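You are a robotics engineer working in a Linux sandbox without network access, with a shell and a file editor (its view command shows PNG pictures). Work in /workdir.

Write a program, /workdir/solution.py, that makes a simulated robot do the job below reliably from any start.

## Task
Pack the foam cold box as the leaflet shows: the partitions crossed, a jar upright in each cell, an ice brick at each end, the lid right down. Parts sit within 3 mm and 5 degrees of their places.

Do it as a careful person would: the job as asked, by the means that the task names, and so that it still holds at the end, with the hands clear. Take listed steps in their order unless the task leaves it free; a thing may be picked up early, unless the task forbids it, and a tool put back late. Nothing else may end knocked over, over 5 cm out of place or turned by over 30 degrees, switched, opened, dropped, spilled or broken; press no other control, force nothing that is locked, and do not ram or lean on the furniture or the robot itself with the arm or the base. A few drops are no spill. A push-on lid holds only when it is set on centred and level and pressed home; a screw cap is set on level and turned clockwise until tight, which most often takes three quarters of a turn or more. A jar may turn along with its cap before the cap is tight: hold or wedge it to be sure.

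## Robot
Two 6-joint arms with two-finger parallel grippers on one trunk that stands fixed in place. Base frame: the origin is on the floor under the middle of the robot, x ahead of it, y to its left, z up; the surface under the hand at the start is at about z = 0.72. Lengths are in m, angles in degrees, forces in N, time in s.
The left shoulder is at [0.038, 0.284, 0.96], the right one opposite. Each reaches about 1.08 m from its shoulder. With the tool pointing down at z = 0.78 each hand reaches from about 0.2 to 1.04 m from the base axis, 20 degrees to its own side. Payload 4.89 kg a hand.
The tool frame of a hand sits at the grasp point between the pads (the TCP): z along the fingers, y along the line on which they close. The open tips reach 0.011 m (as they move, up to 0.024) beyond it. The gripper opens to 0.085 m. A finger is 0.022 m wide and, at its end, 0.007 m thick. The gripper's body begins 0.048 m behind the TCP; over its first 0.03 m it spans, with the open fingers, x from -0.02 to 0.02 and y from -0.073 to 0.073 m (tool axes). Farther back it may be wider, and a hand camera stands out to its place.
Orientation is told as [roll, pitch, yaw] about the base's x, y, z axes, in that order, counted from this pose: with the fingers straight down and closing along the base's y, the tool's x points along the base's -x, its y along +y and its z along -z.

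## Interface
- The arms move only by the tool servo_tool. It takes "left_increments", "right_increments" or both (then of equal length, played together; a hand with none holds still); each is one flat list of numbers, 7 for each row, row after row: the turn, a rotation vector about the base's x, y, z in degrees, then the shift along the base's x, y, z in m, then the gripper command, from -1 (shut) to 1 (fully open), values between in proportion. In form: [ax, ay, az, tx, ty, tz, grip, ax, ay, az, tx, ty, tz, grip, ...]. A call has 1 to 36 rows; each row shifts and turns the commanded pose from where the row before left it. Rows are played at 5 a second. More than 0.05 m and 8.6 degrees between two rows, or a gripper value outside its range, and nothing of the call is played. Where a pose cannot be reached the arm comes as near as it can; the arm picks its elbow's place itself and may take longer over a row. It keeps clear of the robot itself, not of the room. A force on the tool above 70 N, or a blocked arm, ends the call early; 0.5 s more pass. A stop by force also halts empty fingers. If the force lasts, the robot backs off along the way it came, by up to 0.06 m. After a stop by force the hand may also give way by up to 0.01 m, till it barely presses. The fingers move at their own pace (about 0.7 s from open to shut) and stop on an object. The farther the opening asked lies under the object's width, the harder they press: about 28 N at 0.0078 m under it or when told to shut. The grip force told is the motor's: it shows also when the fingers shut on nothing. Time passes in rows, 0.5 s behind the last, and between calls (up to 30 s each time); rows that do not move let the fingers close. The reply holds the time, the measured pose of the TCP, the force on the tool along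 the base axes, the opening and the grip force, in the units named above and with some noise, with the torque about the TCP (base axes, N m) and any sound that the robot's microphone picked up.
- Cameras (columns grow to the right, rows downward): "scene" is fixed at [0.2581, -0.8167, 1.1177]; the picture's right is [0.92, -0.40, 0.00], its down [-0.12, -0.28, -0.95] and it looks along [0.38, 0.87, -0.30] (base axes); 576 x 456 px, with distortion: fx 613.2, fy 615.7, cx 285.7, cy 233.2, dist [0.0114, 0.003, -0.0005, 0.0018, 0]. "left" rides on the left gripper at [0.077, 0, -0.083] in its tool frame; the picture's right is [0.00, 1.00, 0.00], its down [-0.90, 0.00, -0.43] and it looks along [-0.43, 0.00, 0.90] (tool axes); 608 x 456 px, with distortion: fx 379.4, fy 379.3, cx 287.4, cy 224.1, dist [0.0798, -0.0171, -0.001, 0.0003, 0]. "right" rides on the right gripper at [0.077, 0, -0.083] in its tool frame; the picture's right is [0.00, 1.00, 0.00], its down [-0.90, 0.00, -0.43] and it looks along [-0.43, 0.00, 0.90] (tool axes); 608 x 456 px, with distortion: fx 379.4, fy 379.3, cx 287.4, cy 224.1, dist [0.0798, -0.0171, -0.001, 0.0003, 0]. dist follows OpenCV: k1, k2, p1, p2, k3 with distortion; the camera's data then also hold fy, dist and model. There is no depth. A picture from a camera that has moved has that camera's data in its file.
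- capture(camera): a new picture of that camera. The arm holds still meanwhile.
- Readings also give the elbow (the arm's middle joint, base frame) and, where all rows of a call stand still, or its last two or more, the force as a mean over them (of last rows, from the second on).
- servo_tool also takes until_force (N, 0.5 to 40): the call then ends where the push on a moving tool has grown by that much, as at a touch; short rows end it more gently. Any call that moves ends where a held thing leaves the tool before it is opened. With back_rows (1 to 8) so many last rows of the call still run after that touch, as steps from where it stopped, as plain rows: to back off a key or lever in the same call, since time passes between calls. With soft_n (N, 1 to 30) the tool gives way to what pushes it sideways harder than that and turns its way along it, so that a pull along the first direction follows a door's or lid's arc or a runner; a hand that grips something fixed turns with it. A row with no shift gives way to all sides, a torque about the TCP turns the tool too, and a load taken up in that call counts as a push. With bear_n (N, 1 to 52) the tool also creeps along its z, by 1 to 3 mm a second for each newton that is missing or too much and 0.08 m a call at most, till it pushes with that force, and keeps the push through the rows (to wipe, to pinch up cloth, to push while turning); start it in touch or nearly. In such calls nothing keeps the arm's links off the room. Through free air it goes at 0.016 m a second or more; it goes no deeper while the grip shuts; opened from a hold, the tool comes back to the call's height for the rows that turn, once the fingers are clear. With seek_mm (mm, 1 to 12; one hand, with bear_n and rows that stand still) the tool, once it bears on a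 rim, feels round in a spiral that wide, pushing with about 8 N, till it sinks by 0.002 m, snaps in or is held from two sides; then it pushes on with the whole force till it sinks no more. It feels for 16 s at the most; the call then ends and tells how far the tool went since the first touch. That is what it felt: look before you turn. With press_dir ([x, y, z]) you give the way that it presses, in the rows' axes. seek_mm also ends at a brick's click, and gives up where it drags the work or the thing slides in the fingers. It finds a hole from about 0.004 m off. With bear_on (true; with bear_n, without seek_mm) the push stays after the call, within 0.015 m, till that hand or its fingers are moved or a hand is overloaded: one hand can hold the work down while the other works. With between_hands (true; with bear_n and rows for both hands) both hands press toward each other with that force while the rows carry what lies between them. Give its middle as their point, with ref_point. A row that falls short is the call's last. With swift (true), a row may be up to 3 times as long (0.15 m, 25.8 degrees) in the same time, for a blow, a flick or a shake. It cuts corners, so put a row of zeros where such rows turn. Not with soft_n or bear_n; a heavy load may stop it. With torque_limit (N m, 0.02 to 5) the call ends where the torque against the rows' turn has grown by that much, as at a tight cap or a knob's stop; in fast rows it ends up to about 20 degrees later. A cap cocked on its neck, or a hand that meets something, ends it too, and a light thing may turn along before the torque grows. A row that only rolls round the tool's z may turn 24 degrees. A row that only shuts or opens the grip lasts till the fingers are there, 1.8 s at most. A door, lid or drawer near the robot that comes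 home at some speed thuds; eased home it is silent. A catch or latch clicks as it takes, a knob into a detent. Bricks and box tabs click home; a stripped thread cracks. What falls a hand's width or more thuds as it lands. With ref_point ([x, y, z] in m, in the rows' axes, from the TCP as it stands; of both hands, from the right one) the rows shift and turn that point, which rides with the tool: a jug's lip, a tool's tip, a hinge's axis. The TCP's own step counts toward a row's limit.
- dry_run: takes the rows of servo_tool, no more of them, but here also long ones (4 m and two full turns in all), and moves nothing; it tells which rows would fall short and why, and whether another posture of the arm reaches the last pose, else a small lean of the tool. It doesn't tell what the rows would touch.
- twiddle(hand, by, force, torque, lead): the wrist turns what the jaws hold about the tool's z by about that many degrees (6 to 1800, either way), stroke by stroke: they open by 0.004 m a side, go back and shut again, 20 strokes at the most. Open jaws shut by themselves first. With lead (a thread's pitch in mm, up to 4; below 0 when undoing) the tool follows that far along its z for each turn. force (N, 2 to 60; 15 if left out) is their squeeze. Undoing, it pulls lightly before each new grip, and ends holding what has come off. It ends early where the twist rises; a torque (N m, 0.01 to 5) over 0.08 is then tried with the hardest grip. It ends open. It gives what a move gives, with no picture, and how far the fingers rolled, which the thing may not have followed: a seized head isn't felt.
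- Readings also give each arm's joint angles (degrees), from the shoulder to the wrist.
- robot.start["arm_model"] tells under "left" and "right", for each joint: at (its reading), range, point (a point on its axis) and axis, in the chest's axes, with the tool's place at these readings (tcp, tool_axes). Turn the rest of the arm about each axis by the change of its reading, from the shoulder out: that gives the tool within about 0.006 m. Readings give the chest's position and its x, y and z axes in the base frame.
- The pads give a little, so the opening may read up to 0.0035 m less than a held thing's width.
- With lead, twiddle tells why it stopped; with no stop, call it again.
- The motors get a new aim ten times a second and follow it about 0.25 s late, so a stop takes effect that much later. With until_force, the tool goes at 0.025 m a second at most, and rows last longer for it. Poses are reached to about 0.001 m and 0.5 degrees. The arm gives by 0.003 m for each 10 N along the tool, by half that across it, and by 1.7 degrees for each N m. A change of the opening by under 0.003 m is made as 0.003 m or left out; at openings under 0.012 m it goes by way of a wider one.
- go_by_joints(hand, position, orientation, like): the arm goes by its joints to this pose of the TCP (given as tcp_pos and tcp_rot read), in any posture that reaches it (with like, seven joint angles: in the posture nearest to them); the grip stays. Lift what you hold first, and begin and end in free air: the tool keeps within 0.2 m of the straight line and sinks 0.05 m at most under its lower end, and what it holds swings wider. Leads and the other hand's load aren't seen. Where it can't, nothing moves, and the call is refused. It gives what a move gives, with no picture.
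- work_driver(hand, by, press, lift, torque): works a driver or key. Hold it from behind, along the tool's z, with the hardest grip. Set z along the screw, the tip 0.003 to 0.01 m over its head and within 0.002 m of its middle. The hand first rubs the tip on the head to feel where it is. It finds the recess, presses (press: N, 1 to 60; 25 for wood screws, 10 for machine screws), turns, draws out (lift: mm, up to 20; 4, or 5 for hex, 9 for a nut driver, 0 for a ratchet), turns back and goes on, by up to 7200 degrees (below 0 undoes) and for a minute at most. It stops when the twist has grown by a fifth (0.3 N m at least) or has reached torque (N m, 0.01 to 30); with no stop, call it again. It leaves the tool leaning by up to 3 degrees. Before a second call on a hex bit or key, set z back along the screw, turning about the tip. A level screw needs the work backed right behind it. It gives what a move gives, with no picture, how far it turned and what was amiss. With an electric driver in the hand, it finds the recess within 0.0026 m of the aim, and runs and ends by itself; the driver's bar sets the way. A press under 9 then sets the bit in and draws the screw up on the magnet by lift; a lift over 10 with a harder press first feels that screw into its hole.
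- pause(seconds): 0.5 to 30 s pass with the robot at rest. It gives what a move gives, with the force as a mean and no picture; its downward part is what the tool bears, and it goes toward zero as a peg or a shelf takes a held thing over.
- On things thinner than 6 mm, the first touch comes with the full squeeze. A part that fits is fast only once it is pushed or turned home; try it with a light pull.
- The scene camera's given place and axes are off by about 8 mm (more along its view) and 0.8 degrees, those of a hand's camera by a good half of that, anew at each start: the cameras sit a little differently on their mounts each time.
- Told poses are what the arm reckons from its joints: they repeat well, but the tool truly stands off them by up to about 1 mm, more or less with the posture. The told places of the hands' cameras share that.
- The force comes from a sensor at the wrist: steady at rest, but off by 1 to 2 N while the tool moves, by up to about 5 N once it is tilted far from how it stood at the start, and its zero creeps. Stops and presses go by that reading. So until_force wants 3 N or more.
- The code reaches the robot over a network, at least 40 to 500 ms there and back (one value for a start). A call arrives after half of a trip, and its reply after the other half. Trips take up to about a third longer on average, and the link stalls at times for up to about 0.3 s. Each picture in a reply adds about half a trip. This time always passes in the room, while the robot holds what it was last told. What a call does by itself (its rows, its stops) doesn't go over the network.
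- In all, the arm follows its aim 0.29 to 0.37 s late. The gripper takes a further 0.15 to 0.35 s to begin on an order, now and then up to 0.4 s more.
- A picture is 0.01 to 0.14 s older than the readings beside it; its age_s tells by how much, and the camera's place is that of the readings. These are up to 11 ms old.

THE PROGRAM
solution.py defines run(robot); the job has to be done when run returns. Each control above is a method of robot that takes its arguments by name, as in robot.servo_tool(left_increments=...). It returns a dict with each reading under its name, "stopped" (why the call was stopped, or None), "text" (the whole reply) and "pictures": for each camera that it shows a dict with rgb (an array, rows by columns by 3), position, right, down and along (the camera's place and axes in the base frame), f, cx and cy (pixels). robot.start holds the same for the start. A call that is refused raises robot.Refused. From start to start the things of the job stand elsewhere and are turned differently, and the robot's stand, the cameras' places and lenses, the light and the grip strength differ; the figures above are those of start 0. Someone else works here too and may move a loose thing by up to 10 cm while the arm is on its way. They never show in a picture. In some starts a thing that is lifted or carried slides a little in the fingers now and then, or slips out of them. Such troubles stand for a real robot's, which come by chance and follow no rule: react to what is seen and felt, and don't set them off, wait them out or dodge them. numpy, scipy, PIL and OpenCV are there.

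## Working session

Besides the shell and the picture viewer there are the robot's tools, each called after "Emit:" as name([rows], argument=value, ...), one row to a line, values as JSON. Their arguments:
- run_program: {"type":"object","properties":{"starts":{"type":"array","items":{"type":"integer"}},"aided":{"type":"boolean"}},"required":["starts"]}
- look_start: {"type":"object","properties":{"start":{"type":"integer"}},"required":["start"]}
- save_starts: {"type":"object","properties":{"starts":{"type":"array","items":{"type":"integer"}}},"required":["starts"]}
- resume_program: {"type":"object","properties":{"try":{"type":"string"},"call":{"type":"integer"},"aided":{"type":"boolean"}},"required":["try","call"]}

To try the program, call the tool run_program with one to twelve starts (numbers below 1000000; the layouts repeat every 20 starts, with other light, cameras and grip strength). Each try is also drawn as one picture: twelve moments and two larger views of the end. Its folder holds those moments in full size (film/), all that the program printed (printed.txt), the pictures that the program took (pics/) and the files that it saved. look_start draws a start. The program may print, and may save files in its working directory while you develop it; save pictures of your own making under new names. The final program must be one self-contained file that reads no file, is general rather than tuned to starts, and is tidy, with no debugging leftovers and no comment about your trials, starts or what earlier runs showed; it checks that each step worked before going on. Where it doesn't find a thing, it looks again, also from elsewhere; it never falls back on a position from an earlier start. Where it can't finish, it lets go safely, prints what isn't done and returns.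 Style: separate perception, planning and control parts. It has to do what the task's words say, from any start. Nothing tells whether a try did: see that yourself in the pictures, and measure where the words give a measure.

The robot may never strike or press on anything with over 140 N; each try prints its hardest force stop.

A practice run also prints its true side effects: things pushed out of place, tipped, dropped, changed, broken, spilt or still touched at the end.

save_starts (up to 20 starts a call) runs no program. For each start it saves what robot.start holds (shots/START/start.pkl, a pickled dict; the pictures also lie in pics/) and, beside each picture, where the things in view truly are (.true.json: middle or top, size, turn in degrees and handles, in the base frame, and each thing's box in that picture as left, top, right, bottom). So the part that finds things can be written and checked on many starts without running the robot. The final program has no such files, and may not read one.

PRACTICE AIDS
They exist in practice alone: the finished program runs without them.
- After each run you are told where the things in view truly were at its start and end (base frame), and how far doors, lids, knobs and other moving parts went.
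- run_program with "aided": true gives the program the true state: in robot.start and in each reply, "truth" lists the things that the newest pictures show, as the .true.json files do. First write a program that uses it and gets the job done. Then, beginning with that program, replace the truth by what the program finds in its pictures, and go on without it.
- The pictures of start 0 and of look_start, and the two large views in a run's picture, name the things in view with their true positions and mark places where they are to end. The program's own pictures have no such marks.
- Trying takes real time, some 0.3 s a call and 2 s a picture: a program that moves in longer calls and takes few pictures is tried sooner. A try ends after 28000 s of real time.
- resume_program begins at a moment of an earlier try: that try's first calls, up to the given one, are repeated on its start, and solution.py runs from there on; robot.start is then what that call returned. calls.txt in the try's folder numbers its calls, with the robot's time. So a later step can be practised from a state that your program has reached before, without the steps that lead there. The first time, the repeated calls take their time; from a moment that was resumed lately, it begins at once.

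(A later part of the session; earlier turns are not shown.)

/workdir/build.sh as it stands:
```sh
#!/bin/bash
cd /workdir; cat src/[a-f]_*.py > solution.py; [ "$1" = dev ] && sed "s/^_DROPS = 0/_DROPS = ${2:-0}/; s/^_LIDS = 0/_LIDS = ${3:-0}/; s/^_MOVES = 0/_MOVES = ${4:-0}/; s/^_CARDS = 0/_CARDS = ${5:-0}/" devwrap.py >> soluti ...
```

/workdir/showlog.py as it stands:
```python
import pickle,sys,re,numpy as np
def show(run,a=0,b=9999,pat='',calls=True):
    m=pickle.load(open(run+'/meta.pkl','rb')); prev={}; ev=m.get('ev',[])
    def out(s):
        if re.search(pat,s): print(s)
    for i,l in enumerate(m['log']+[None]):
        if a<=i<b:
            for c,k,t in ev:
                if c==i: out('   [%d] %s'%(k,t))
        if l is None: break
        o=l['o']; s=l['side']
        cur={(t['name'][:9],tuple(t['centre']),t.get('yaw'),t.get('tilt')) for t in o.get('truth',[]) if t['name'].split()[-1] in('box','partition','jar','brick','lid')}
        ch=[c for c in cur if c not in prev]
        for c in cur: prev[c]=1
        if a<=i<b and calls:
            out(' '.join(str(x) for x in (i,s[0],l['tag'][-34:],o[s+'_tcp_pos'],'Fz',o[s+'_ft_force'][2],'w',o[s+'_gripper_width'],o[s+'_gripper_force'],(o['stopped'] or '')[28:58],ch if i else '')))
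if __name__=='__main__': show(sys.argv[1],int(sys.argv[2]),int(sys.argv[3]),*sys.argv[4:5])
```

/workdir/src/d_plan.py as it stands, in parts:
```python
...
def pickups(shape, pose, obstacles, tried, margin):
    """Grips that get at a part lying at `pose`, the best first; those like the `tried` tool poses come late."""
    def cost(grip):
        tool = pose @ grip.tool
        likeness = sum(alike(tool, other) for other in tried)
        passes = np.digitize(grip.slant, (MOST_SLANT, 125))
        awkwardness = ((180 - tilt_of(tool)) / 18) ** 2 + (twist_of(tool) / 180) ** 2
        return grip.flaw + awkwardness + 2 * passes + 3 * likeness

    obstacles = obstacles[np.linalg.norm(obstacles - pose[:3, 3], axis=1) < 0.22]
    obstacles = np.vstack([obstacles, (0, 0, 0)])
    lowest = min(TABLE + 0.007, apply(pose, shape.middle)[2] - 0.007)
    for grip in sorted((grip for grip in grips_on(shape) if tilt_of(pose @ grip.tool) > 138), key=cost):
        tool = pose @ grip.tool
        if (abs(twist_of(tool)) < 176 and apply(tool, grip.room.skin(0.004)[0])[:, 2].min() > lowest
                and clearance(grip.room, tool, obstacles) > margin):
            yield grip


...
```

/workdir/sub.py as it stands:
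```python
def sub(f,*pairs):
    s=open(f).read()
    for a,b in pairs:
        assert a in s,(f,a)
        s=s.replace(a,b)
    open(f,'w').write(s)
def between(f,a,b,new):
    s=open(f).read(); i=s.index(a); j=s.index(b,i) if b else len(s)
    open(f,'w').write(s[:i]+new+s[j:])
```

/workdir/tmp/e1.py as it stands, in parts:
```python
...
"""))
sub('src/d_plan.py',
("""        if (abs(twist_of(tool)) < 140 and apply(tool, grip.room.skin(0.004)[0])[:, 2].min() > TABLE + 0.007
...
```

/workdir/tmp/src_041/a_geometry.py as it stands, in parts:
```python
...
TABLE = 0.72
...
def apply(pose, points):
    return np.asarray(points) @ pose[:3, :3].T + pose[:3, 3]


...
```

```bash
cd /workdir && PYTHONPATH=. python3 - <<'E'
from sub import *
sub('src/d_plan.py',('''    """Grips that get at a part lying at `pose`, the best first; those like the `tried` tool poses come late."""
''','''    """Grips that get at a part lying at `pose`, the best first; those like the `tried` tool poses come late.

    With a margin below zero the fingers may brush the part's neighbours and the ground.
    """
'''),("    lowest = min(TABLE + 0.007, apply(pose, shape.middle)[2] - 0.007)\n","    lowest = min(TABLE + 0.007, apply(pose, shape.middle)[2] - 0.007) - 0.005 * (margin < 0)\n"))
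E
./build.sh dev -2
```

```text
2089 solution.py
```

Emit:
run_program(starts=[65,66,67,68,69,70], aided=true)

```text
start 65: the program ran to its end; ended at 835 s after 402 calls; force stops 0; side effects: none; picture: runs/051_start65/film.png
truly, at the start (base frame, m): foam cold box middle [0.74, 0.01, 0.755], turned -122.0 degrees; short partition middle [0.639, 0.331, 0.754], turned -87.0 degrees; long partition middle [0.691, 0.334, 0.754], turned -87.0 degrees; crab roe jar middle [0.697, -0.214, 0.76], turned -87.0 degrees; crab roe jar middle [0.701, -0.298, 0.76], turned -87.0 degrees; crab roe jar middle [0.616, -0.218, 0.76], turned -87.0 degrees; crab roe jar middle [0.62, -0.302, 0.76], turned -87.0 degrees; blue ice brick middle [0.807, -0.211, 0.759], turned -87.0 degrees; blue ice brick middle [0.811, -0.291, 0.759], turned -87.0 degrees; foam lid middle [0.8, 0.375, 0.759], turned -95.0 degrees; new waybill label middle [0.695, -0.565, 0.795], turned -90.0 degrees; red tape gun middle [0.754, -0.436, 0.749], turned 2.0 degrees; label feeder middle [0.721, -0.565, 0.757], turned -90.0 degrees; partition rack middle [0.759, 0.337, 0.732], turned -87.0 degrees; jar tray middle [0.724, -0.255, 0.727], turned -87.0 degrees
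truly, at the end (base frame, m): foam cold box middle [0.74, 0.011, 0.755], turned -122.0 degrees; foam lid middle [0.74, 0.012, 0.812], turned -122.0 degrees; new waybill label middle [0.695, -0.565, 0.795], turned -90.0 degrees; label feeder middle [0.721, -0.565, 0.757], turned -90.0 degrees; red tape gun middle [0.754, -0.436, 0.749], turned 2.0 degrees
Setback: the long partition slipped out of the fingers.
Setback: the jar slipped out of the fingers.
Setback: the ice brick slipped out of the fingers.
Done: the box is packed and the lid is right down.

start 66: the program ran to its end; ended at 756 s after 330 calls; force stops 0; side effects: none; picture: runs/051_start66/film.png
truly, at the start (base frame, m): foam cold box middle [0.7, 0.101, 0.755], turned -90.0 degrees; short partition middle [0.552, 0.43, 0.754], turned -88.0 degrees; long partition middle [0.604, 0.431, 0.754], turned -88.0 degrees; crab roe jar middle [0.696, -0.115, 0.76], turned -89.0 degrees; crab roe jar middle [0.698, -0.199, 0.76], turned -89.0 degrees; crab roe jar middle [0.614, -0.117, 0.76], turned -89.0 degrees; crab roe jar middle [0.616, -0.201, 0.76], turned -89.0 degrees; blue ice brick middle [0.806, -0.114, 0.759], turned -89.0 degrees; blue ice brick middle [0.808, -0.194, 0.759], turned -89.0 degrees; foam lid middle [0.73, 0.435, 0.759], turned -88.0 degrees; new waybill label middle [0.645, -0.465, 0.795], turned -90.0 degrees; partition rack middle [0.672, 0.434, 0.732], turned -88.0 degrees; red tape gun middle [0.703, -0.336, 0.749], turned 2.0 degrees; label feeder middle [0.671, -0.465, 0.757], turned -90.0 degrees; jar tray middle [0.722, -0.156, 0.727], turned -89.0 degrees
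truly, at the end (base frame, m): foam cold box middle [0.7, 0.101, 0.755], turned -90.0 degrees; foam lid middle [0.701, 0.101, 0.812], turned -90.0 degrees; new waybill label middle [0.645, -0.465, 0.795], turned -90.0 degrees; label feeder middle [0.671, -0.465, 0.757], turned -90.0 degrees; partition rack middle [0.672, 0.434, 0.732], turned -88.0 degrees; red tape gun middle [0.703, -0.336, 0.749], turned 2.0 degrees
Setback: the jar slipped out of the fingers.
Setback: the ice brick slipped out of the fingers.
Done: the box is packed and the lid is right down.

start 67: the program ran to its end; ended at 567 s after 308 calls; force stops 0; side effects: none; picture: runs/051_start67/film.png
truly, at the start (base frame, m): foam cold box middle [0.72, 0.003, 0.755], turned -81.0 degrees; short partition middle [0.622, 0.342, 0.754], turned -92.0 degrees; long partition middle [0.674, 0.34, 0.754], turned -92.0 degrees; crab roe jar middle [0.731, -0.215, 0.76], turned -90.0 degrees; crab roe jar middle [0.731, -0.299, 0.76], turned -90.0 degrees; crab roe jar middle [0.649, -0.215, 0.76], turned -90.0 degrees; crab roe jar middle [0.649, -0.299, 0.76], turned -90.0 degrees; blue ice brick middle [0.841, -0.218, 0.759], turned -90.0 degrees; blue ice brick middle [0.841, -0.298, 0.759], turned -90.0 degrees; foam lid middle [0.8, 0.335, 0.759], turned -92.0 degrees; jar tray middle [0.756, -0.258, 0.727], turned -90.0 degrees; red tape gun middle [0.753, -0.436, 0.749], turned 2.0 degrees; new waybill label middle [0.695, -0.565, 0.795], turned -90.0 degrees; label feeder middle [0.721, -0.565, 0.757], turned -90.0 degrees; partition rack middle [0.742, 0.338, 0.732], turned -92.0 degrees
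truly, at the end (base frame, m): foam cold box middle [0.72, 0.003, 0.755], turned -81.0 degrees; foam lid middle [0.719, 0.002, 0.812], turned -81.0 degrees; new waybill label middle [0.695, -0.565, 0.795], turned -90.0 degrees; label feeder middle [0.721, -0.565, 0.757], turned -90.0 degrees; partition rack middle [0.742, 0.338, 0.732], turned -92.0 degrees; red tape gun middle [0.753, -0.436, 0.749], turned 2.0 degrees
Setback: the jar slipped out of the fingers.
Setback: the ice brick slipped out of the fingers.
Done: the box is packed and the lid is right down.

start 68: the program ran to its end; ended at 761 s after 345 calls; force stops 0; side effects: none; picture: runs/051_start68/film.png
truly, at the start (base frame, m): foam cold box middle [0.723, -0.045, 0.755], turned -89.0 degrees; short partition middle [0.604, 0.292, 0.754], turned -91.0 degrees; long partition middle [0.656, 0.291, 0.754], turned -91.0 degrees; crab roe jar middle [0.662, -0.249, 0.76], turned -94.0 degrees; crab roe jar middle [0.656, -0.333, 0.76], turned -94.0 degrees; crab roe jar middle [0.58, -0.243, 0.76], turned -94.0 degrees; crab roe jar middle [0.575, -0.327, 0.76], turned -94.0 degrees; blue ice brick middle [0.772, -0.258, 0.759], turned -94.0 degrees; blue ice brick middle [0.766, -0.338, 0.759], turned -94.0 degrees; foam lid middle [0.824, 0.327, 0.758], turned 86.0 degrees; partition rack middle [0.724, 0.291, 0.732], turned -91.0 degrees; red tape gun middle [0.703, -0.486, 0.749], turned 2.0 degrees; jar tray middle [0.684, -0.292, 0.727], turned -94.0 degrees; new waybill label middle [0.645, -0.615, 0.795], turned -90.0 degrees; label feeder middle [0.671, -0.615, 0.757], turned -90.0 degrees
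truly, at the end (base frame, m): foam cold box middle [0.724, -0.045, 0.755], turned -89.0 degrees; foam lid middle [0.724, -0.045, 0.812], turned 91.0 degrees; new waybill label middle [0.645, -0.615, 0.795], turned -90.0 degrees; red tape gun middle [0.703, -0.486, 0.749], turned 2.0 degrees; label feeder middle [0.671, -0.615, 0.757], turned -90.0 degrees; jar tray middle [0.684, -0.293, 0.727], turned -94.0 degrees; partition rack middle [0.725, 0.291, 0.732], turned -90.0 degrees
Setback: the jar slipped out of the fingers.
Setback: the ice brick slipped out of the fingers.
Done: the box is packed and the lid is right down.

start 69: the program ran to its end; ended at 720 s after 363 calls; force stops 0; side effects: none; picture: runs/051_start69/film.png
truly, at the start (base frame, m): foam cold box middle [0.78, 0.05, 0.755], turned -79.0 degrees; short partition middle [0.655, 0.409, 0.754], turned -92.0 degrees; long partition middle [0.707, 0.408, 0.754], turned -92.0 degrees; crab roe jar middle [0.716, -0.16, 0.76], turned -89.0 degrees; crab roe jar middle [0.717, -0.244, 0.76], turned -89.0 degrees; crab roe jar middle [0.634, -0.161, 0.76], turned -89.0 degrees; crab roe jar middle [0.635, -0.245, 0.76], turned -89.0 degrees; blue ice brick middle [0.826, -0.161, 0.759], turned -89.0 degrees; blue ice brick middle [0.827, -0.241, 0.759], turned -89.0 degrees; foam lid middle [0.872, 0.418, 0.759], turned -25.0 degrees; new waybill label middle [0.695, -0.515, 0.795], turned -90.0 degrees; red tape gun middle [0.753, -0.386, 0.749], turned 2.0 degrees; jar tray middle [0.742, -0.202, 0.727], turned -89.0 degrees; label feeder middle [0.721, -0.515, 0.757], turned -90.0 degrees; partition rack middle [0.775, 0.406, 0.732], turned -92.0 degrees
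truly, at the end (base frame, m): foam cold box middle [0.781, 0.05, 0.755], turned -79.0 degrees; foam lid middle [0.781, 0.05, 0.812], turned -79.0 degrees; new waybill label middle [0.695, -0.515, 0.795], turned -90.0 degrees; label feeder middle [0.721, -0.515, 0.757], turned -90.0 degrees; red tape gun middle [0.753, -0.386, 0.749], turned 2.0 degrees
Setback: the jar slipped out of the fingers.
Setback: the ice brick slipped out of the fingers.
Done: the box is packed and the lid is right down.

start 70: the program ran to its end; ended at 713 s after 360 calls; force stops 0; side effects: none; picture: runs/051_start70/film.png
truly, at the start (base frame, m): foam cold box middle [0.682, -0.05, 0.755], turned -99.0 degrees; short partition middle [0.579, 0.307, 0.754], turned -90.0 degrees; long partition middle [0.631, 0.307, 0.754], turned -90.0 degrees; crab roe jar middle [0.678, -0.256, 0.76], turned -88.0 degrees; crab roe jar middle [0.681, -0.34, 0.76], turned -88.0 degrees; crab roe jar middle [0.597, -0.259, 0.76], turned -88.0 degrees; crab roe jar middle [0.599, -0.343, 0.76], turned -88.0 degrees; blue ice brick middle [0.788, -0.255, 0.759], turned -88.0 degrees; blue ice brick middle [0.791, -0.335, 0.759], turned -88.0 degrees; foam lid middle [0.757, 0.308, 0.759], turned -90.0 degrees; partition rack middle [0.699, 0.308, 0.732], turned -90.0 degrees; jar tray middle [0.705, -0.297, 0.727], turned -88.0 degrees; new waybill label middle [0.645, -0.615, 0.795], turned -90.0 degrees; red tape gun middle [0.704, -0.486, 0.749], turned 2.0 degrees; label feeder middle [0.671, -0.615, 0.757], turned -90.0 degrees
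truly, at the end (base frame, m): foam cold box middle [0.682, -0.051, 0.755], turned -98.0 degrees; foam lid middle [0.682, -0.052, 0.812], turned -98.0 degrees; new waybill label middle [0.645, -0.615, 0.795], turned -90.0 degrees; red tape gun middle [0.704, -0.486, 0.749], turned 2.0 degrees; label feeder middle [0.671, -0.615, 0.757], turned -90.0 degrees; partition rack middle [0.699, 0.308, 0.732], turned -90.0 degrees; jar tray middle [0.706, -0.297, 0.727], turned -88.0 degrees
Setback: the jar slipped out of the fingers.
Setback: the ice brick slipped out of the fingers.
Done: the box is packed and the lid is right down.
```

```bash
cd /workdir && python3 summ.py 051; python3 showlog.py runs/051_start65 36 70 'long part' | cut -c1-200 | head; ./build.sh dev 0 1 1
```

```text
051_start65 s1.0 l1.0 c0.5 c0.4 c0.7 c0.5 b1.1 b1.3 | reseats 0 clings 0 ['8 0.7845', '25 0.8421']
051_start66 s1.0 l1.0 c0.8 c0.3 c1.2 c0.8 b1.1 b1.1 | reseats 0 clings 0 ['8 0.7842', '8 0.7841', '25 0.8418']
051_start67 s1.4 l1.0 c1.2 c1.0 c1.5 c0.2 b2.2 b0.6 | reseats 0 clings 0 ['25 0.8423']
051_start68 s0.0 l0.0 c1.8 c1.4 c0.7 c0.7 b0.8 b1.5 | reseats 0 clings 0 ['25 0.8432']
051_start69 s0.0 l1.0 c1.4 c0.9 c1.2 c0.6 b0.3 b1.7 | reseats 0 clings 0 ['25 0.8422']
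051_start70 s1.0 l0.0 c0.7 c1.4 c0.4 c1.2 b0.9 b1.4 | reseats 1 clings 0 ['25 0.8427']
   [21] spot take/measure long partition v1.00 s0.98 w0.97 err [-0.6, -0.6, 0.2, 0.1]
   [26] refine grasp long partition v0.96 s0.98 w0.75 err [-0.6, -0.9, 0.3, -0.1]
59 l take/rise/move/play [0.6906, 0.3141, 0.8732] Fz -0.3 w 0.0028 30.2  [('long part', (0.69, 0.334, 0.849), -87.0, 0)]
60 l insert/move/play [0.7055, 0.1897, 0.8737] Fz 0.0 w 0.0 28.9 : the held thing left the tool [('long part', (0.67, 0.299, 0.746), -88.0, 90)]
   [26] PRINT Setback: the long partition slipped out of the fingers.
   [30] fallen take/sightings/seek_fallen/fallen_in/<lambda> long partition [0.67  0.3   0.742] tilt 99 ('err', array([-0.,  1., -4.]), 90)
2089 solution.py
```

Emit:
run_program(starts=[71,72,73,74,75], aided=true)

```text
start 71: the program ran to its end; ended at 749 s after 331 calls; force stops 0; side effects: cold jar3 broken; picture: runs/052_start71/film.png
truly, at the start (base frame, m): foam cold box middle [0.735, -0.044, 0.755], turned -87.0 degrees; short partition middle [0.57, 0.312, 0.754], turned -94.0 degrees; long partition middle [0.622, 0.308, 0.754], turned -94.0 degrees; crab roe jar middle [0.648, -0.247, 0.76], turned -87.0 degrees; crab roe jar middle [0.652, -0.331, 0.76], turned -87.0 degrees; crab roe jar middle [0.566, -0.251, 0.76], turned -87.0 degrees; crab roe jar middle [0.57, -0.335, 0.76], turned -87.0 degrees; blue ice brick middle [0.758, -0.244, 0.759], turned -87.0 degrees; blue ice brick middle [0.762, -0.324, 0.759], turned -87.0 degrees; foam lid middle [0.783, 0.288, 0.759], turned 89.0 degrees; new waybill label middle [0.645, -0.615, 0.795], turned -90.0 degrees; red tape gun middle [0.704, -0.486, 0.749], turned 2.0 degrees; label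 feeder middle [0.671, -0.615, 0.757], turned -90.0 degrees; jar tray middle [0.675, -0.288, 0.727], turned -87.0 degrees; partition rack middle [0.689, 0.303, 0.732], turned -94.0 degrees
truly, at the end (base frame, m): foam cold box middle [0.736, -0.046, 0.755], turned -87.0 degrees; short partition middle [0.736, -0.046, 0.759], turned -177.0 degrees; long partition middle [0.736, -0.046, 0.759], turned -87.0 degrees; crab roe jar middle [0.764, -0.009, 0.77], turned -70.0 degrees; crab roe jar middle [0.703, -0.012, 0.77], turned -84.0 degrees; crab roe jar middle [-2.114, -8.15, -59.998], turned -90.0 degrees; crab roe jar middle [0.769, -0.079, 0.77], turned -84.0 degrees; blue ice brick middle [0.758, -0.244, 0.759], turned -87.0 degrees; blue ice brick middle [0.762, -0.324, 0.759], turned -87.0 degrees; foam lid middle [0.742, 0.291, 0.759], turned 89.0 degrees; new waybill label middle [0.645, -0.615, 0.795], turned -90.0 degrees; red tape gun middle [0.704, -0.486, 0.749], turned 2.0 degrees; label feeder middle [0.671, -0.615, 0.757], turned -90.0 degrees; jar tray middle [0.675, -0.288, 0.727], turned -87.0 degrees; partition rack middle [0.689, 0.303, 0.732], turned -94.0 degrees
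Setback: the fingers met something on the way to the long partition.
Setback: the jar is no longer where it was.
Setback: the jar is no longer where it was.
Setback: no jar is to be seen within reach.
Setback: no jar is to be seen within reach.
Not in place: jar, ice brick, ice brick, lid.

start 72: the program ran to its end; ended at 929 s after 506 calls; force stops 0; side effects: none; picture: runs/052_start72/film.png
truly, at the start (base frame, m): foam cold box middle [0.691, -0.043, 0.755], turned -90.0 degrees; short partition middle [0.615, 0.297, 0.754], turned -88.0 degrees; long partition middle [0.667, 0.299, 0.754], turned -88.0 degrees; crab roe jar middle [0.693, -0.245, 0.76], turned -96.0 degrees; crab roe jar middle [0.685, -0.329, 0.76], turned -96.0 degrees; crab roe jar middle [0.612, -0.237, 0.76], turned -96.0 degrees; crab roe jar middle [0.603, -0.32, 0.76], turned -96.0 degrees; blue ice brick middle [0.803, -0.258, 0.759], turned -96.0 degrees; blue ice brick middle [0.794, -0.338, 0.759], turned -96.0 degrees; foam lid middle [0.793, 0.305, 0.759], turned -88.0 degrees; new waybill label middle [0.645, -0.615, 0.795], turned -90.0 degrees; red tape gun middle [0.704, -0.486, 0.749], turned 2.0 degrees; label feeder middle [0.671, -0.615, 0.757], turned -90.0 degrees; jar tray middle [0.714, -0.289, 0.727], turned -96.0 degrees; partition rack middle [0.735, 0.302, 0.732], turned -88.0 degrees
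truly, at the end (base frame, m): foam cold box middle [0.69, -0.044, 0.755], turned -89.0 degrees; foam lid middle [0.69, -0.044, 0.812], turned -89.0 degrees; new waybill label middle [0.645, -0.615, 0.795], turned -90.0 degrees; red tape gun middle [0.704, -0.486, 0.749], turned 2.0 degrees; label feeder middle [0.671, -0.615, 0.757], turned -90.0 degrees; jar tray middle [0.714, -0.289, 0.727], turned -96.0 degrees; partition rack middle [0.735, 0.302, 0.732], turned -88.0 degrees
Setback: the fingers met something on the way to the long partition.
Setback: the jar is no longer where it was.
Setback: the jar is no longer where it was.
Setback: the ice brick is no longer where it was.
Setback: the lid is no longer where it was.
Setback: the lid slipped out of the fingers.
Done: the box is packed and the lid is right down.

start 73: the program ran to its end; ended at 847 s after 459 calls; force stops 0; side effects: none; picture: runs/052_start73/film.png
truly, at the start (base frame, m): foam cold box middle [0.706, 0.009, 0.755], turned -83.0 degrees; short partition middle [0.648, 0.349, 0.754], turned -88.0 degrees; long partition middle [0.7, 0.35, 0.754], turned -88.0 degrees; crab roe jar middle [0.74, -0.209, 0.76], turned -84.0 degrees; crab roe jar middle [0.748, -0.292, 0.76], turned -84.0 degrees; crab roe jar middle [0.658, -0.217, 0.76], turned -84.0 degrees; crab roe jar middle [0.666, -0.3, 0.76], turned -84.0 degrees; blue ice brick middle [0.849, -0.2, 0.759], turned -84.0 degrees; blue ice brick middle [0.857, -0.279, 0.759], turned -84.0 degrees; foam lid middle [0.826, 0.355, 0.759], turned -88.0 degrees; new waybill label middle [0.695, -0.565, 0.795], turned -90.0 degrees; red tape gun middle [0.754, -0.436, 0.749], turned 2.0 degrees;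 jar tray middle [0.769, -0.248, 0.727], turned -84.0 degrees; label feeder middle [0.721, -0.565, 0.757], turned -90.0 degrees; partition rack middle [0.768, 0.353, 0.732], turned -88.0 degrees
truly, at the end (base frame, m): foam cold box middle [0.707, 0.009, 0.755], turned -83.0 degrees; foam lid middle [0.707, 0.008, 0.812], turned -83.0 degrees; new waybill label middle [0.695, -0.565, 0.795], turned -90.0 degrees; label feeder middle [0.721, -0.565, 0.757], turned -90.0 degrees; red tape gun middle [0.754, -0.436, 0.749], turned 2.0 degrees
Setback: the fingers met something on the way to the long partition.
Setback: the jar is no longer where it was.
Setback: the jar is no longer where it was.
Setback: the ice brick is no longer where it was.
Setback: the lid is no longer where it was.
Setback: the lid slipped out of the fingers.
Done: the box is packed and the lid is right down.

start 74: the program ran to its end; ended at 1080 s after 499 calls; force stops 0; side effects: none; picture: runs/052_start74/film.png
truly, at the start (base frame, m): foam cold box middle [0.662, -0.053, 0.755], turned -90.0 degrees; short partition middle [0.563, 0.3, 0.754], turned -95.0 degrees; long partition middle [0.615, 0.295, 0.754], turned -95.0 degrees; crab roe jar middle [0.682, -0.249, 0.76], turned -93.0 degrees; crab roe jar middle [0.677, -0.333, 0.76], turned -93.0 degrees; crab roe jar middle [0.6, -0.244, 0.76], turned -93.0 degrees; crab roe jar middle [0.595, -0.328, 0.76], turned -93.0 degrees; blue ice brick middle [0.792, -0.257, 0.759], turned -93.0 degrees; blue ice brick middle [0.787, -0.337, 0.759], turned -93.0 degrees; foam lid middle [0.74, 0.283, 0.759], turned -95.0 degrees; new waybill label middle [0.645, -0.615, 0.795], turned -90.0 degrees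; label feeder middle [0.671, -0.615, 0.757], turned -90.0 degrees; red tape gun middle [0.703, -0.486, 0.749], turned 2.0 degrees; jar tray middle [0.705, -0.292, 0.727], turned -93.0 degrees; partition rack middle [0.683, 0.289, 0.732], turned -95.0 degrees
truly, at the end (base frame, m): foam cold box middle [0.662, -0.053, 0.755], turned -90.0 degrees; foam lid middle [0.662, -0.054, 0.812], turned -90.0 degrees; new waybill label middle [0.645, -0.615, 0.795], turned -90.0 degrees; red tape gun middle [0.703, -0.486, 0.749], turned 2.0 degrees; label feeder middle [0.671, -0.615, 0.757], turned -90.0 degrees; partition rack middle [0.682, 0.289, 0.732], turned -95.0 degrees; jar tray middle [0.705, -0.292, 0.727], turned -93.0 degrees
Setback: the fingers met something on the way to the long partition.
Setback: the jar is no longer where it was.
Setback: the jar is no longer where it was.
Setback: the ice brick is no longer where it was.
Setback: the lid is no longer where it was.
Setback: the lid slipped out of the fingers.
Done: the box is packed and the lid is right down.

start 75: the program ran to its end; ended at 1035 s after 556 calls; force stops 0; side effects: none; picture: runs/052_start75/film.png
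truly, at the start (base frame, m): foam cold box middle [0.709, -0.042, 0.755], turned -86.0 degrees; short partition middle [0.572, 0.285, 0.754], turned -92.0 degrees; long partition middle [0.624, 0.284, 0.754], turned -92.0 degrees; crab roe jar middle [0.69, -0.254, 0.76], turned -90.0 degrees; crab roe jar middle [0.69, -0.338, 0.76], turned -90.0 degrees; crab roe jar middle [0.608, -0.254, 0.76], turned -90.0 degrees; crab roe jar middle [0.608, -0.338, 0.76], turned -90.0 degrees; blue ice brick middle [0.8, -0.256, 0.759], turned -90.0 degrees; blue ice brick middle [0.8, -0.336, 0.759], turned -90.0 degrees; foam lid middle [0.75, 0.28, 0.759], turned -92.0 degrees; red tape gun middle [0.703, -0.486, 0.749], turned 2.0 degrees; partition rack middle [0.692, 0.282, 0.732], turned -92.0 degrees; new waybill label middle [0.645, -0.615, 0.795], turned -90.0 degrees; jar tray middle [0.715, -0.296, 0.727], turned -90.0 degrees; label feeder middle [0.671, -0.615, 0.757], turned -90.0 degrees
truly, at the end (base frame, m): foam cold box middle [0.705, -0.044, 0.755], turned -83.0 degrees; foam lid middle [0.704, -0.045, 0.812], turned -83.0 degrees; new waybill label middle [0.645, -0.615, 0.795], turned -90.0 degrees; red tape gun middle [0.703, -0.486, 0.749], turned 2.0 degrees; label feeder middle [0.671, -0.615, 0.757], turned -90.0 degrees; partition rack middle [0.692, 0.282, 0.732], turned -92.0 degrees; jar tray middle [0.715, -0.296, 0.727], turned -90.0 degrees
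Setback: the fingers met something on the way to the long partition.
Setback: the jar is no longer where it was.
Setback: the jar is no longer where it was.
Setback: the ice brick is no longer where it was.
Setback: the lid is no longer where it was.
Setback: the lid slipped out of the fingers.
Done: the box is packed and the lid is right down.
```

```bash
cd /workdir && python3 summ.py 052 | cut -c1-200; python3 summ.py 052 x | head -10; python3 showlog.py runs/052_start71 80 200 'crab|PRINT' | cut -c1-260 | head -40
```

```text
052_start71 s0.0 l0.0 c1.1 c1.0 c0.4 | reseats 0 clings 0 []
052_start72 s0.0 l1.0 c0.9 c1.6 c0.8 c0.4 b0.8 b0.6 | reseats 1 clings 0 ['25 0.8428']
052_start73 s0.0 l1.0 c1.0 c1.2 c0.8 c0.4 b0.2 b0.2 | reseats 0 clings 0 ['25 0.8432']
052_start74 s1.0 l0.0 c0.3 c0.3 c0.8 c0.8 b0.5 b1.1 | reseats 1 clings 0 ['25 0.8437']
052_start75 s1.0 l1.0 c1.5 c1.2 c1.2 c1.0 b0.2 b1.3 | reseats 4 clings 0 ['25 0.8424']
052_start71 s0.0 l0.0 c1.1 c1.0 c0.4 | reseats 0 clings 0 []
     33 21 Setback-mover lid [-63.   5.   0.] 0 gap 0.012
     47 23 Setback: the fingers met something on the way to the long partition.
     88 41 Setback-mover jar [-28.  -4.   0.] 15 gap 0.007
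     100 44 Setback: the jar is no longer where it was.
     123 56 Setback-mover jar [-81.  14.  -4.] 5 gap 0.081
     135 59 Setback: the jar is no longer where it was.
     189 91 Setback: no jar is to be seen within reach.
     209 108 Setback: no jar is to be seen within reach.
052_start72 s0.0 l1.0 c0.9 c1.6 c0.8 c0.4 b0.8 b0.6 | reseats 1 clings 0 ['25 0.8428']
   [41] PRINT Setback-mover jar [-28.  -4.   0.] 15 gap 0.007
93 r take/_mover/rise/move/play [0.6477, -0.2469, 0.899] Fz -2.6 w 0.0467 21.9  [('crab roe ', (0.648, -0.247, 0.86), -87.0, 0)]
94 r take/_mover/move/play [0.6203, -0.2507, 0.8987] Fz -1.7 w 0.0467 21.9  [('crab roe ', (0.62, -0.251, 0.86), -73.0, 0)]
95 r take/_mover/lower/play [0.6207, -0.2513, 0.7989] Fz -1.8 w 0.0467 21.8 d): the force on the tool chan [('crab roe ', (0.621, -0.251, 0.76), -73.0, 0)]
   [44] PRINT Setback: the jar is no longer where it was.
112 r insert/move/play [0.7631, -0.0099, 0.9001] Fz -2.0 w 0.0467 21.4  [('crab roe ', (0.764, -0.01, 0.861), -70.0, 0)]
113 r insert/move/play [0.7644, -0.0099, 0.8956] Fz -1.4 w 0.0467 21.9  [('crab roe ', (0.765, -0.01, 0.856), -70.0, 0)]
114 r insert/set_down/lower/play [0.7642, -0.01, 0.8093] Fz -1.0 w 0.0467 21.4 d): the force on the tool chan [('crab roe ', (0.765, -0.01, 0.77), -70.0, 0)]
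115 r insert/set_down/move/play [0.7638, -0.009, 0.814] Fz -2.1 w 0.0467 21.6  [('crab roe ', (0.765, -0.009, 0.775), -70.0, 0)]
116 r insert/set_down/lower/play [0.7642, -0.0087, 0.8095] Fz -0.9 w 0.0467 21.8 ): the force on the tool chang [('crab roe ', (0.765, -0.009, 0.77), -70.0, 0)]
117 r nsert/let_go/set_opening/rest/play [0.7631, -0.0094, 0.8095] Fz 0.8 w 0.056 0.1  [('crab roe ', (0.764, -0.009, 0.77), -70.0, 0)]
   [56] PRINT Setback-mover jar [-81.  14.  -4.] 5 gap 0.081
128 r take/_mover/rise/move/play [0.5662, -0.2517, 0.9008] Fz -2.7 w 0.0467 21.5  [('crab roe ', (0.566, -0.252, 0.861), -87.0, 0)]
129 r take/_mover/move/play [0.4848, -0.2382, 0.9005] Fz -1.5 w 0.0467 21.5  [('crab roe ', (0.485, -0.238, 0.861), -82.0, 0)]
130 r take/_mover/lower/play [0.4851, -0.2381, 0.7959] Fz -1.3 w 0.0467 22.0 d): the force on the tool chan [('crab roe ', (0.485, -0.238, 0.756), -82.0, 0)]
131 r mover/let_go/set_opening/rest/play [0.4851, -0.238, 0.7961] Fz 0.7 w 0.056 0.0  [('crab roe ', (-2.114, -8.15, -59.998), -90.0, 87)]
   [59] PRINT Setback: the jar is no longer where it was.
146 r take/rise/move/play [0.5696, -0.3349, 0.8987] Fz -2.0 w 0.0467 22.2  [('crab roe ', (0.57, -0.335, 0.86), -87.0, 0)]
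147 r insert/move/play [0.7683, -0.0794, 0.8988] Fz -1.7 w 0.0467 21.7  [('crab roe ', (0.768, -0.08, 0.86), -84.0, 0)]
148 r insert/move/play [0.7681, -0.0787, 0.8942] Fz -1.4 w 0.0467 21.8  [('crab roe ', (0.768, -0.079, 0.855), -84.0, 0)]
149 r insert/set_down/lower/play [0.7676, -0.0794, 0.8088] Fz -1.3 w 0.0467 21.6 d): the force on the tool chan [('crab roe ', (0.768, -0.079, 0.77), -84.0, 0)]
150 r insert/set_down/move/play [0.769, -0.0789, 0.8132] Fz -1.3 w 0.0467 21.5  [('crab roe ', (0.769, -0.079, 0.775), -84.0, 0)]
151 r insert/set_down/lower/play [0.7689, -0.0788, 0.8086] Fz -0.5 w 0.0467 21.6 ): the force on the tool chang [('foam cold', (0.736, -0.045, 0.755), -87.0, 0), ('crab roe ', (0.769, -0.079, 0.77), -84.0, 0), ('long part', (0.736, -0.046, 0.759), -87.0, 0)]
163 r take/rise/move/play [0.6515, -0.3312, 0.8991] Fz -1.8 w 0.0467 21.8  [('crab roe ', (0.651, -0.331, 0.86), -87.0, 0)]
164 r insert/move/play [0.7033, -0.0119, 0.8982] Fz -1.7 w 0.0467 21.5  [('crab roe ', (0.703, -0.012, 0.86), -85.0, 0)]
165 r insert/move/play [0.7041, -0.012, 0.8936] Fz -0.8 w 0.0467 21.8  [('crab roe ', (0.704, -0.012, 0.855), -85.0, 0)]
166 r insert/set_down/lower/play [0.7046, -0.0118, 0.8088] Fz -0.9 w 0.0467 21.8 d): the force on the tool chan [('crab roe ', (0.704, -0.012, 0.77), -85.0, 0)]
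167 r insert/set_down/move/play [0.7036, -0.0124, 0.8138] Fz -1.8 w 0.0467 21.5  [('crab roe ', (0.703, -0.012, 0.775), -85.0, 0)]
168 r insert/set_down/lower/play [0.704, -0.0121, 0.8088] Fz -1.7 w 0.0467 22.0 ): the force on the tool chang [('crab roe ', (0.703, -0.012, 0.77), -85.0, 0)]
169 r nsert/let_go/set_opening/rest/play [0.7031, -0.0126, 0.8087] Fz 0.4 w 0.0557 0.0  [('crab roe ', (0.703, -0.012, 0.77), -84.0, 0)]
   [91] PRINT Setback: no jar is to be seen within reach.
```

```bash
cd /workdir && ./build.sh && awk 'length>120' solution.py | wc -l; python3 -m pyflakes solution.py 2>&1 | head; grep -n "truth\|open(\|pickle\|print(" solution.py; rm -rf tmp/src_053; cp -r src tmp/src_053; cp solution.py tmp/solution_053.py; cat src/a_geometry.py; sed -n 1,280p src/c_vision.py
```

```text
1926 solution.py
0
python3.13: No module named pyflakes
1907:                    print(f"Setback: {setback}.")
1915:                print(f"Setback: {setback}.")
1922:        print("Done: the box is packed and the lid is right down." if done else f"Not in place: {missing}.")
"""Packs the foam cold box: two crossed partitions, four jars, two ice bricks and the lid.

The hand cameras are first calibrated on the box. Each round then looks into the box and does the
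next thing that is not yet right, so a part that was moved or has slipped is found and taken again.
"""

import copy
import functools
import itertools
from collections import Counter
from dataclasses import dataclass, field, replace

import cv2
import numpy as np
from scipy.optimize import least_squares
from scipy.spatial.transform import Rotation

# ============================================================================
# Geometry: poses are 4 x 4 matrices, lengths are in m, angles in degrees.
# ============================================================================

TABLE = 0.72
DOWN = np.diag([-1.0, 1.0, -1.0])
CAMERA_PLACE = np.array([0.077, 0.0, -0.083])
FULL_OPENING = 0.085


def frame(position=(0, 0, 0), rotation=np.eye(3)):
    pose = np.eye(4)
    pose[:3, :3], pose[:3, 3] = rotation, position
    return pose


def upright(x=0.0, y=0.0, z=0.0, yaw=0.0):
    return frame((x, y, z), Rotation.from_euler("z", yaw, degrees=True).as_matrix())


def nudge(step):
    """Pose for a shift step[:3] and a rotation vector step[3:]."""
    return frame(step[:3], cv2.Rodrigues(np.radians(step[3:]))[0])


def apply(pose, points):
    return np.asarray(points) @ pose[:3, :3].T + pose[:3, 3]


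def relative(origin, pose):
    return np.linalg.inv(origin) @ pose


def yaw_of(pose):
    return np.degrees(np.arctan2(pose[1, 0], pose[0, 0]))


def tilt_of(pose):
    return np.degrees(np.arccos(np.clip(pose[2, 2], -1, 1)))


def twist_of(tool):
    """A tool's yaw, apart from its lean."""
    *_, z, w = Rotation.from_matrix(tool[:3, :3] @ DOWN).as_quat(canonical=True)
    return np.degrees(2 * np.arctan2(z, w))


def wrap(angle, about=0.0, period=180.0):
    return (angle - about + period / 2) % period - period / 2 + about


def apart(a, b):
    """Level distance between two poses."""
    return np.linalg.norm(a[:2, 3] - b[:2, 3])


def alike(a, b):
    """1 for equal poses, falling toward 0 as they differ by more than 0.03 m or 40 degrees."""
    change = relative(a, b)
    angle = np.degrees(Rotation.from_matrix(change[:3, :3]).magnitude())
    return np.exp(-(np.linalg.norm(change[:3, 3]) / 0.03) ** 2 - (angle / 40) ** 2)


def levelled(pose):
    return upright(*pose[:3, 3], yaw_of(pose))


def on_table(pose):
    return upright(*pose[:2, 3], TABLE, yaw_of(pose))


def tip_length(opening):
    """How far the finger tips reach beyond the TCP."""
    return np.interp(opening, [0.026, 0.048, 0.06, 0.085], [0.023, 0.022, 0.019, 0.011])


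class View:
    """A hand camera's picture, with the parts of it that are hidden."""

    def __init__(self, picture, mount=np.eye(4)):
        u, _, vt = np.linalg.svd(np.array([picture["right"], picture["down"], picture["along"]], float).T)
        self.told = frame(picture["position"], u @ vt)
        self.pose = self.told @ mount
        self.focal = np.array([picture["f"], picture.get("fy", picture["f"])])
        self.centre = np.array([picture["cx"], picture["cy"]])
        self.distortion = picture.get("dist", np.zeros(5))
        self.rgb = cv2.GaussianBlur(np.asarray(picture["rgb"], np.float32), (0, 0), 0.7)
        self.clear = np.zeros(self.rgb.shape[:2], np.float32)
        self.clear[3:-3, 3:-3] = 1
        self.channels = {}

    def flat(self, points, camera=None):
        """Points as an ideal camera of focal length 1 sees them."""
        camera = self.pose if camera is None else camera
        local = (points - camera[:3, 3]) @ camera[:3, :3]
        return local[..., :2] / np.maximum(local[..., 2:], 0.005)

    def project(self, points, camera=None):
        x, y = np.moveaxis(self.flat(points, camera), -1, 0)
        k1, k2, p1, p2, k3 = self.distortion
        r2 = np.minimum(x * x + y * y, 1.5)
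        radial = 1 + r2 * (k1 + r2 * (k2 + r2 * k3))
        bent = [x * radial + 2 * p1 * x * y + p2 * (r2 + 2 * x * x),
                y * radial + 2 * p2 * x * y + p1 * (r2 + 2 * y * y)]
        return np.stack(bent, -1) * self.focal + self.centre

    def hide(self, points, margin=6):
        hull = cv2.convexHull(np.clip(self.project(points), -5000, 5000).astype(np.int32))
        cv2.fillConvexPoly(self.clear, hull, 0)
        cv2.polylines(self.clear, [hull], True, 0, 2 * margin)

    def hide_fingers(self, tool, opening):
        tip, inner = tip_length(opening), opening / 2
        finger = [(0.011, inner, tip), (0.011, inner + 0.008, tip), (0.014, inner + 0.016, tip - 0.016),
                  (0.016, inner + 0.02, tip - 0.04), (-0.011, inner, tip), (-0.02, inner, -0.048)]
        linkage = [(0.02, inner, tip - 0.04), (0.02, inner + 0.03, tip - 0.04), (0.02, 0.075, -0.048),
                   (-0.02, 0.075, -0.048), (-0.02, inner - 0.012, -0.048)]
        for part, side in itertools.product((finger, linkage), (-1, 1)):
            self.hide(apply(tool, np.array(part) * (1, side, 1)))

    def channel(self, name):
        if name not in self.channels:
            total = self.rgb.sum(axis=2) + 20
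            self.channels[name] = np.log(total) if name == "light" else self.rgb @ np.float32(HUES[name]) / total
        return self.channels[name]

    def colour(self):
        """Each pixel's colour as in COLOURS, without the picture's cast."""
        levels, brightness = np.log(self.rgb + 6), self.rgb.sum(axis=2)
        colour = levels[..., ::2] - levels[..., 1:2]
        neutral = (np.abs(colour).max(axis=2) < 0.35) & (brightness >= np.median(brightness))
        return colour - (np.median(colour[neutral], axis=0) if neutral.any() else 0)

    def paints(self):
        """How much each pixel looks like each paint, from -1 to 1; near 0 where it is too dark to tell."""
        likeness = []
        for first, last, width in COLOURS.values():
            span, offset = np.subtract(last, first), self.colour - first
            offset = offset - np.clip(offset @ span / (span @ span), 0, 1)[..., None] * span
            likeness.append(2 / (1 + ((offset ** 2).sum(axis=2) / width ** 2) ** 3) - 1)
        plain = np.minimum(-np.max(likeness[:-1], axis=0), 0.1)
        return np.float32([plain, *likeness] * np.clip(self.rgb.sum(axis=2) / 50 - 0.3, 0, 1))

    def without_parts(self):
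        """The same view with everything hidden that has the colours of the jars and bricks."""
        vivid = cv2.morphologyEx(np.uint8(self.paints[0] < -0.3), cv2.MORPH_OPEN, np.ones((5, 5)))
        vivid = cv2.morphologyEx(vivid, cv2.MORPH_CLOSE, np.ones((25, 25)))
        view = copy.copy(self)
        view.clear = self.clear * (cv2.dilate(vivid, np.ones((5, 5))) == 0)
        return view


def sample(image, pixels):
    """Interpolates an image at pixel positions of any shape; zero outside it."""
    grid = np.float32(np.clip(pixels, -100, 5000)).reshape(len(pixels), -1, 2)
    return cv2.remap(image, grid[..., 0], grid[..., 1], cv2.INTER_LINEAR).reshape(pixels.shape[:-1])


def outline(piece, pose, view, spacing):
    """Points of the piece's silhouette, about `spacing` pixels apart, and its direction at them."""
    flat = view.flat(apply(pose, piece.points)) * view.focal
    ring = cv2.convexHull(np.float32(flat), returnPoints=False)[:, 0]
    ring = np.append(ring, ring[0])
    run = np.append(0, np.cumsum(np.linalg.norm(np.diff(flat[ring], axis=0), axis=1)))
    count = int(np.clip(run[-1] / spacing, 16, 400))
    stations = (np.arange(count) + 0.5) * run[-1] / count
    side = np.searchsorted(run, stations) - 1
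    corners = piece.points[ring]
    along = corners[side + 1] - corners[side]
    points = corners[side] + along * ((stations - run[side]) / np.diff(run)[side])[:, None]
    return points, along / np.linalg.norm(along, axis=1, keepdims=True)


def outward(start, end):
    """Unit normals of an outline's steps from `start` to `end`."""
    step = end - start
    return step[:, ::-1] * (1, -1) / np.maximum(np.linalg.norm(step, axis=1, keepdims=True), 1e-12)


@dataclass
class Edges:
    """Visible outline points of a shape and the edges found beside them."""
    points: np.ndarray
    normals: np.ndarray
    pixels: np.ndarray
    found: np.ndarray
    visible: float

    def misfit(self, view, pose, camera=None):
        return ((view.project(apply(pose, self.points), camera) - self.pixels) * self.normals).sum(axis=1)


def find_edges(shape, pose, view, reach, floor=-np.inf):
    """Looks `reach` pixels to both sides of the outline above the height `floor`."""
    offsets = np.arange(-reach - 1, reach + 1.1, 0.5)
    columns, total = [], 0
    for piece in shape.pieces:
        points, along = outline(piece, pose, view, spacing=5)
        placed = apply(pose, points)
        pixels = view.project(placed)
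        normals = outward(pixels, view.project(apply(pose, points + 1e-4 * along)))
        total += np.sum(placed[:, 2] > floor)
        keep = (placed[:, 2] > floor) & (sample(view.clear, pixels[:, None])[:, 0] > 0.99)
        if not keep.any():
            continue
        points, pixels, normals = points[keep], pixels[keep], normals[keep]
        across = pixels[:, None] + offsets[:, None] * normals[:, None]
        strip = across[:, :, None] + np.arange(-2, 3)[:, None] * (normals[:, ::-1] * (1, -1))[:, None, None]
        profile = sample(view.channel(piece.channel), strip).mean(axis=2)
        slope = piece.sign * (profile[:, :-2] - profile[:, 2:]) / EDGE_SLOPE[piece.channel]
        before, middle, after = slope[:, :-2], slope[:, 1:-1], slope[:, 2:]
        peak = (middle > 1) & (middle >= before) & (middle > after) & (sample(view.clear, across)[:, 2:-2] > 0.5)
        merit = peak * np.sqrt(np.abs(middle)) * np.exp(-(offsets[2:-2] / reach) ** 2)
        best = np.arange(len(points)), merit.argmax(axis=1)
        bend = np.minimum(before[best] - 2 * middle[best] + after[best], -1e-6)
        offset = offsets[2:-2][best[1]] + 0.25 * np.clip((before[best] - after[best]) / bend, -1, 1)
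        columns.append((points, normals, pixels + offset[:, None] * normals, merit[best] > 0))
    if not columns:
        return Edges(np.zeros((0, 3)), np.zeros((0, 2)), np.zeros((0, 2)), np.zeros(0, bool), 0.0)
    points, normals, pixels, found = (np.concatenate(column) for column in zip(*columns))
    return Edges(points, normals, pixels, found, len(points) / total)


@dataclass
class Fit:
    pose: np.ndarray
    visible: float      # the share of the outline that is in view
    support: float      # the share of that which lies on edges
    weakest: float      # the same, for the ends or the sides alone, whichever is less
    edges: Edges = field(repr=False)


LEVEL = np.array([0.01, 0.01, 0.0002, 0.02, 0.02, 5.0])
FREE = np.array([0.01, 0.01, 0.005, 1.5, 1.5, 5.0])


def refine(shape, pose, view, leeway=LEVEL, reaches=(8, 5, 3, 2.5, 2.5), floor=-np.inf, more_views=()):
    """Draws a pose onto the picture's edges; `leeway` is how far it may be off along and about its axes."""
    pivot = upright(z=shape.top)
    leeway = np.array(leeway) * ((1, 1, 1, 1, 1, 1e-3) if shape.round else 1)

    def moved(step):
        return pose @ pivot @ nudge(step * leeway) @ upright(z=-shape.top)

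    step = np.zeros(6)
    for reach in reaches:
        seen = [(find_edges(shape, moved(step), each, reach, floor), each) for each in (view, *more_views)]
        misfit, *others = (np.concatenate([edges.misfit(each, trial) for edges, each in seen])
                           for trial in map(moved, [step, *(step + 0.01 * np.eye(6))]))
        slopes = (others - misfit).T / 0.01
        found, change = np.concatenate([edges.found for edges, _ in seen]), np.zeros(6)
        for scale in np.geomspace(reach, reach / 4, 5):
            weights = 0.3 * found / (1 + ((misfit + slopes @ change) / scale) ** 2) ** 2
            weighted = slopes.T * weights
            change = np.linalg.solve(weighted @ slopes + np.eye(6), -weighted @ misfit - step)
        step += change
    return judge(shape, moved(step), view, floor)


def judge(shape, pose, view, floor=-np.inf):
    edges = find_edges(shape, pose, view, 2.5, floor)
    misfit = edges.misfit(view, pose)
    edges.found &= np.abs(misfit) < 1.6
    glare = sample(view.channel("light"), edges.pixels[:, None])[:, 0] > np.log(755) if len(misfit) else False
    weights = np.where(glare & ~edges.found, 0.33, 1.0)
    support = edges.found.sum() / max(weights.sum(), 1)
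    say = np.array([edges.misfit(view, pose @ upright(*shift)) - misfit for shift in np.eye(2) * 1e-4]) ** 2
    say *= weights / (say.sum(axis=0) + 1e-12)
    weakest = np.min((say @ edges.found + 3 * support) / (say.sum(axis=1) + 3))
    return Fit(pose, edges.visible, support, weakest, edges)


class Plan:
    """A view redrawn as seen from straight above, true to scale at one height."""
    CELL = 0.002

    def __init__(self, view, height, centre, half):
        self.view, self.height = view, height
        self.size = 2 * int(half / self.CELL) + 1
        self.corner = np.asarray(centre[:2]) - self.size // 2 * self.CELL
        rows, columns = np.mgrid[:self.size, :self.size] * self.CELL
        self.pixels = view.project(np.stack([columns + self.corner[0], rows + self.corner[1],
                                             np.full_like(rows, height)], -1))
        self.clear = cv2.erode(np.float32(sample(view.clear, self.pixels) > 0.99), np.ones((5, 5)))
        self.fields = {}

    def cells(self, points):
        eye = self.view.pose[:3, 3]
        on_plane = eye + (points - eye) * ((self.height - eye[2]) / (points[:, 2:] - eye[2]))
        return (on_plane[:, :2] - self.corner) / self.CELL

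    def directions(self, name):
        """Which way the channel grows at each cell: a unit vector at an edge, shorter elsewhere."""
        if name not in self.fields:
            image = sample(cv2.GaussianBlur(self.view.channel(name), (0, 0), 1.0), self.pixels)
            growth = np.stack([cv2.Sobel(image, -1, 1, 0), cv2.Sobel(image, -1, 0, 1)], -1) / 8
            length = np.sqrt((growth ** 2).sum(axis=2) + (1.5 * EDGE_SLOPE[name]) ** 2)
            self.fields[name] = cv2.GaussianBlur(growth * (self.clear / length)[..., None], (0, 0), 0.7)
        return self.fields[name]

    def likeness(self, shape, pose, span, floor):
        """How well the shape's outline agrees with the edges, for shifts of up to `span` cells."""
        total, count = np.zeros((2 * span + 1, 2 * span + 1), np.float32), 1
        for piece in shape.pieces:
            points, along = outline(piece, pose, self.view, spacing=9)
            placed = apply(pose, points)
            above = placed[:, 2] > floor
            cells = self.cells(placed[above])
            normals = outward(cells, self.cells(apply(pose, points + 1e-4 * along)[above]))
            directions = self.directions(piece.channel)
            windows = np.lib.stride_tricks.sliding_window_view(directions, total.shape, axis=(0, 1))
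            first = np.clip(np.round(cells).astype(int) - span, 0, len(windows) - 1)
            total += piece.sign * np.tensordot(np.float32(normals), windows[first[:, 1], first[:, 0]], 2)
            count += len(cells)
        return total / count


def detect(shape, view, centre, radius, yaws=None, rest=None, leeway=LEVEL, floor=-np.inf, most=8):
    """Fits of the shape standing within `radius` of `centre`, the likeliest first."""
    rest = shape.rest if rest is None else rest
    extent = np.linalg.norm(shape.points[:, :2], axis=1).max()
    if shape.round:
        yaws = [0.0]
    elif yaws is None:
        yaws = np.arange(0, 180, np.degrees(0.006 / extent))
    span = int(min(radius, 0.04) / Plan.CELL)
    plan = Plan(view, rest + shape.top, centre, radius + extent + 0.1)
    tiles = int(np.ceil(radius / 0.08 - 0.5))
    guesses = []
    for shift in itertools.product(np.arange(-tiles, tiles + 1) * 0.08, repeat=2):
        x, y = np.add(centre[:2], shift)
        if np.any(np.abs(view.flat(np.array([x, y, plan.height]))) > (0.9, 0.7)):
            continue
        scores = np.array([plan.likeness(shape, upright(x, y, rest, yaw), span, floor) for yaw in yaws])
        best = scores.max(axis=0)
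        for row, column in np.argwhere((best > 0.2) & (best == cv2.dilate(best, np.ones((7, 7))))):
            guesses.append((best[row, column], upright(x + (column - span) * Plan.CELL, y + (row - span) * Plan.CELL,
                                                       rest, yaws[scores[:, row, column].argmax()])))
    fits = []
    for _, guess in sorted(guesses, key=lambda guess: -guess[0]):
        if len(fits) < most and all(apart(guess, fit.pose) > 0.012 for fit in fits):
            fits.append(refine(shape, guess, view, leeway, (5, 3, 2.5, 2.5), floor))
    return sorted(fits, key=lambda fit: -fit.support * np.sqrt(fit.visible))


def convincing(shape, fit, view):
    if fit.support < shape.sure or fit.weakest < 0.75 * shape.sure or fit.visible < 0.2:
        return False
    if shape.rival is None:
        return True
    yaws = yaw_of(fit.pose) + np.array([-2, 0, 2])
    return not any(rival.support > max(shape.rival.sure, fit.support - 0.04)
```

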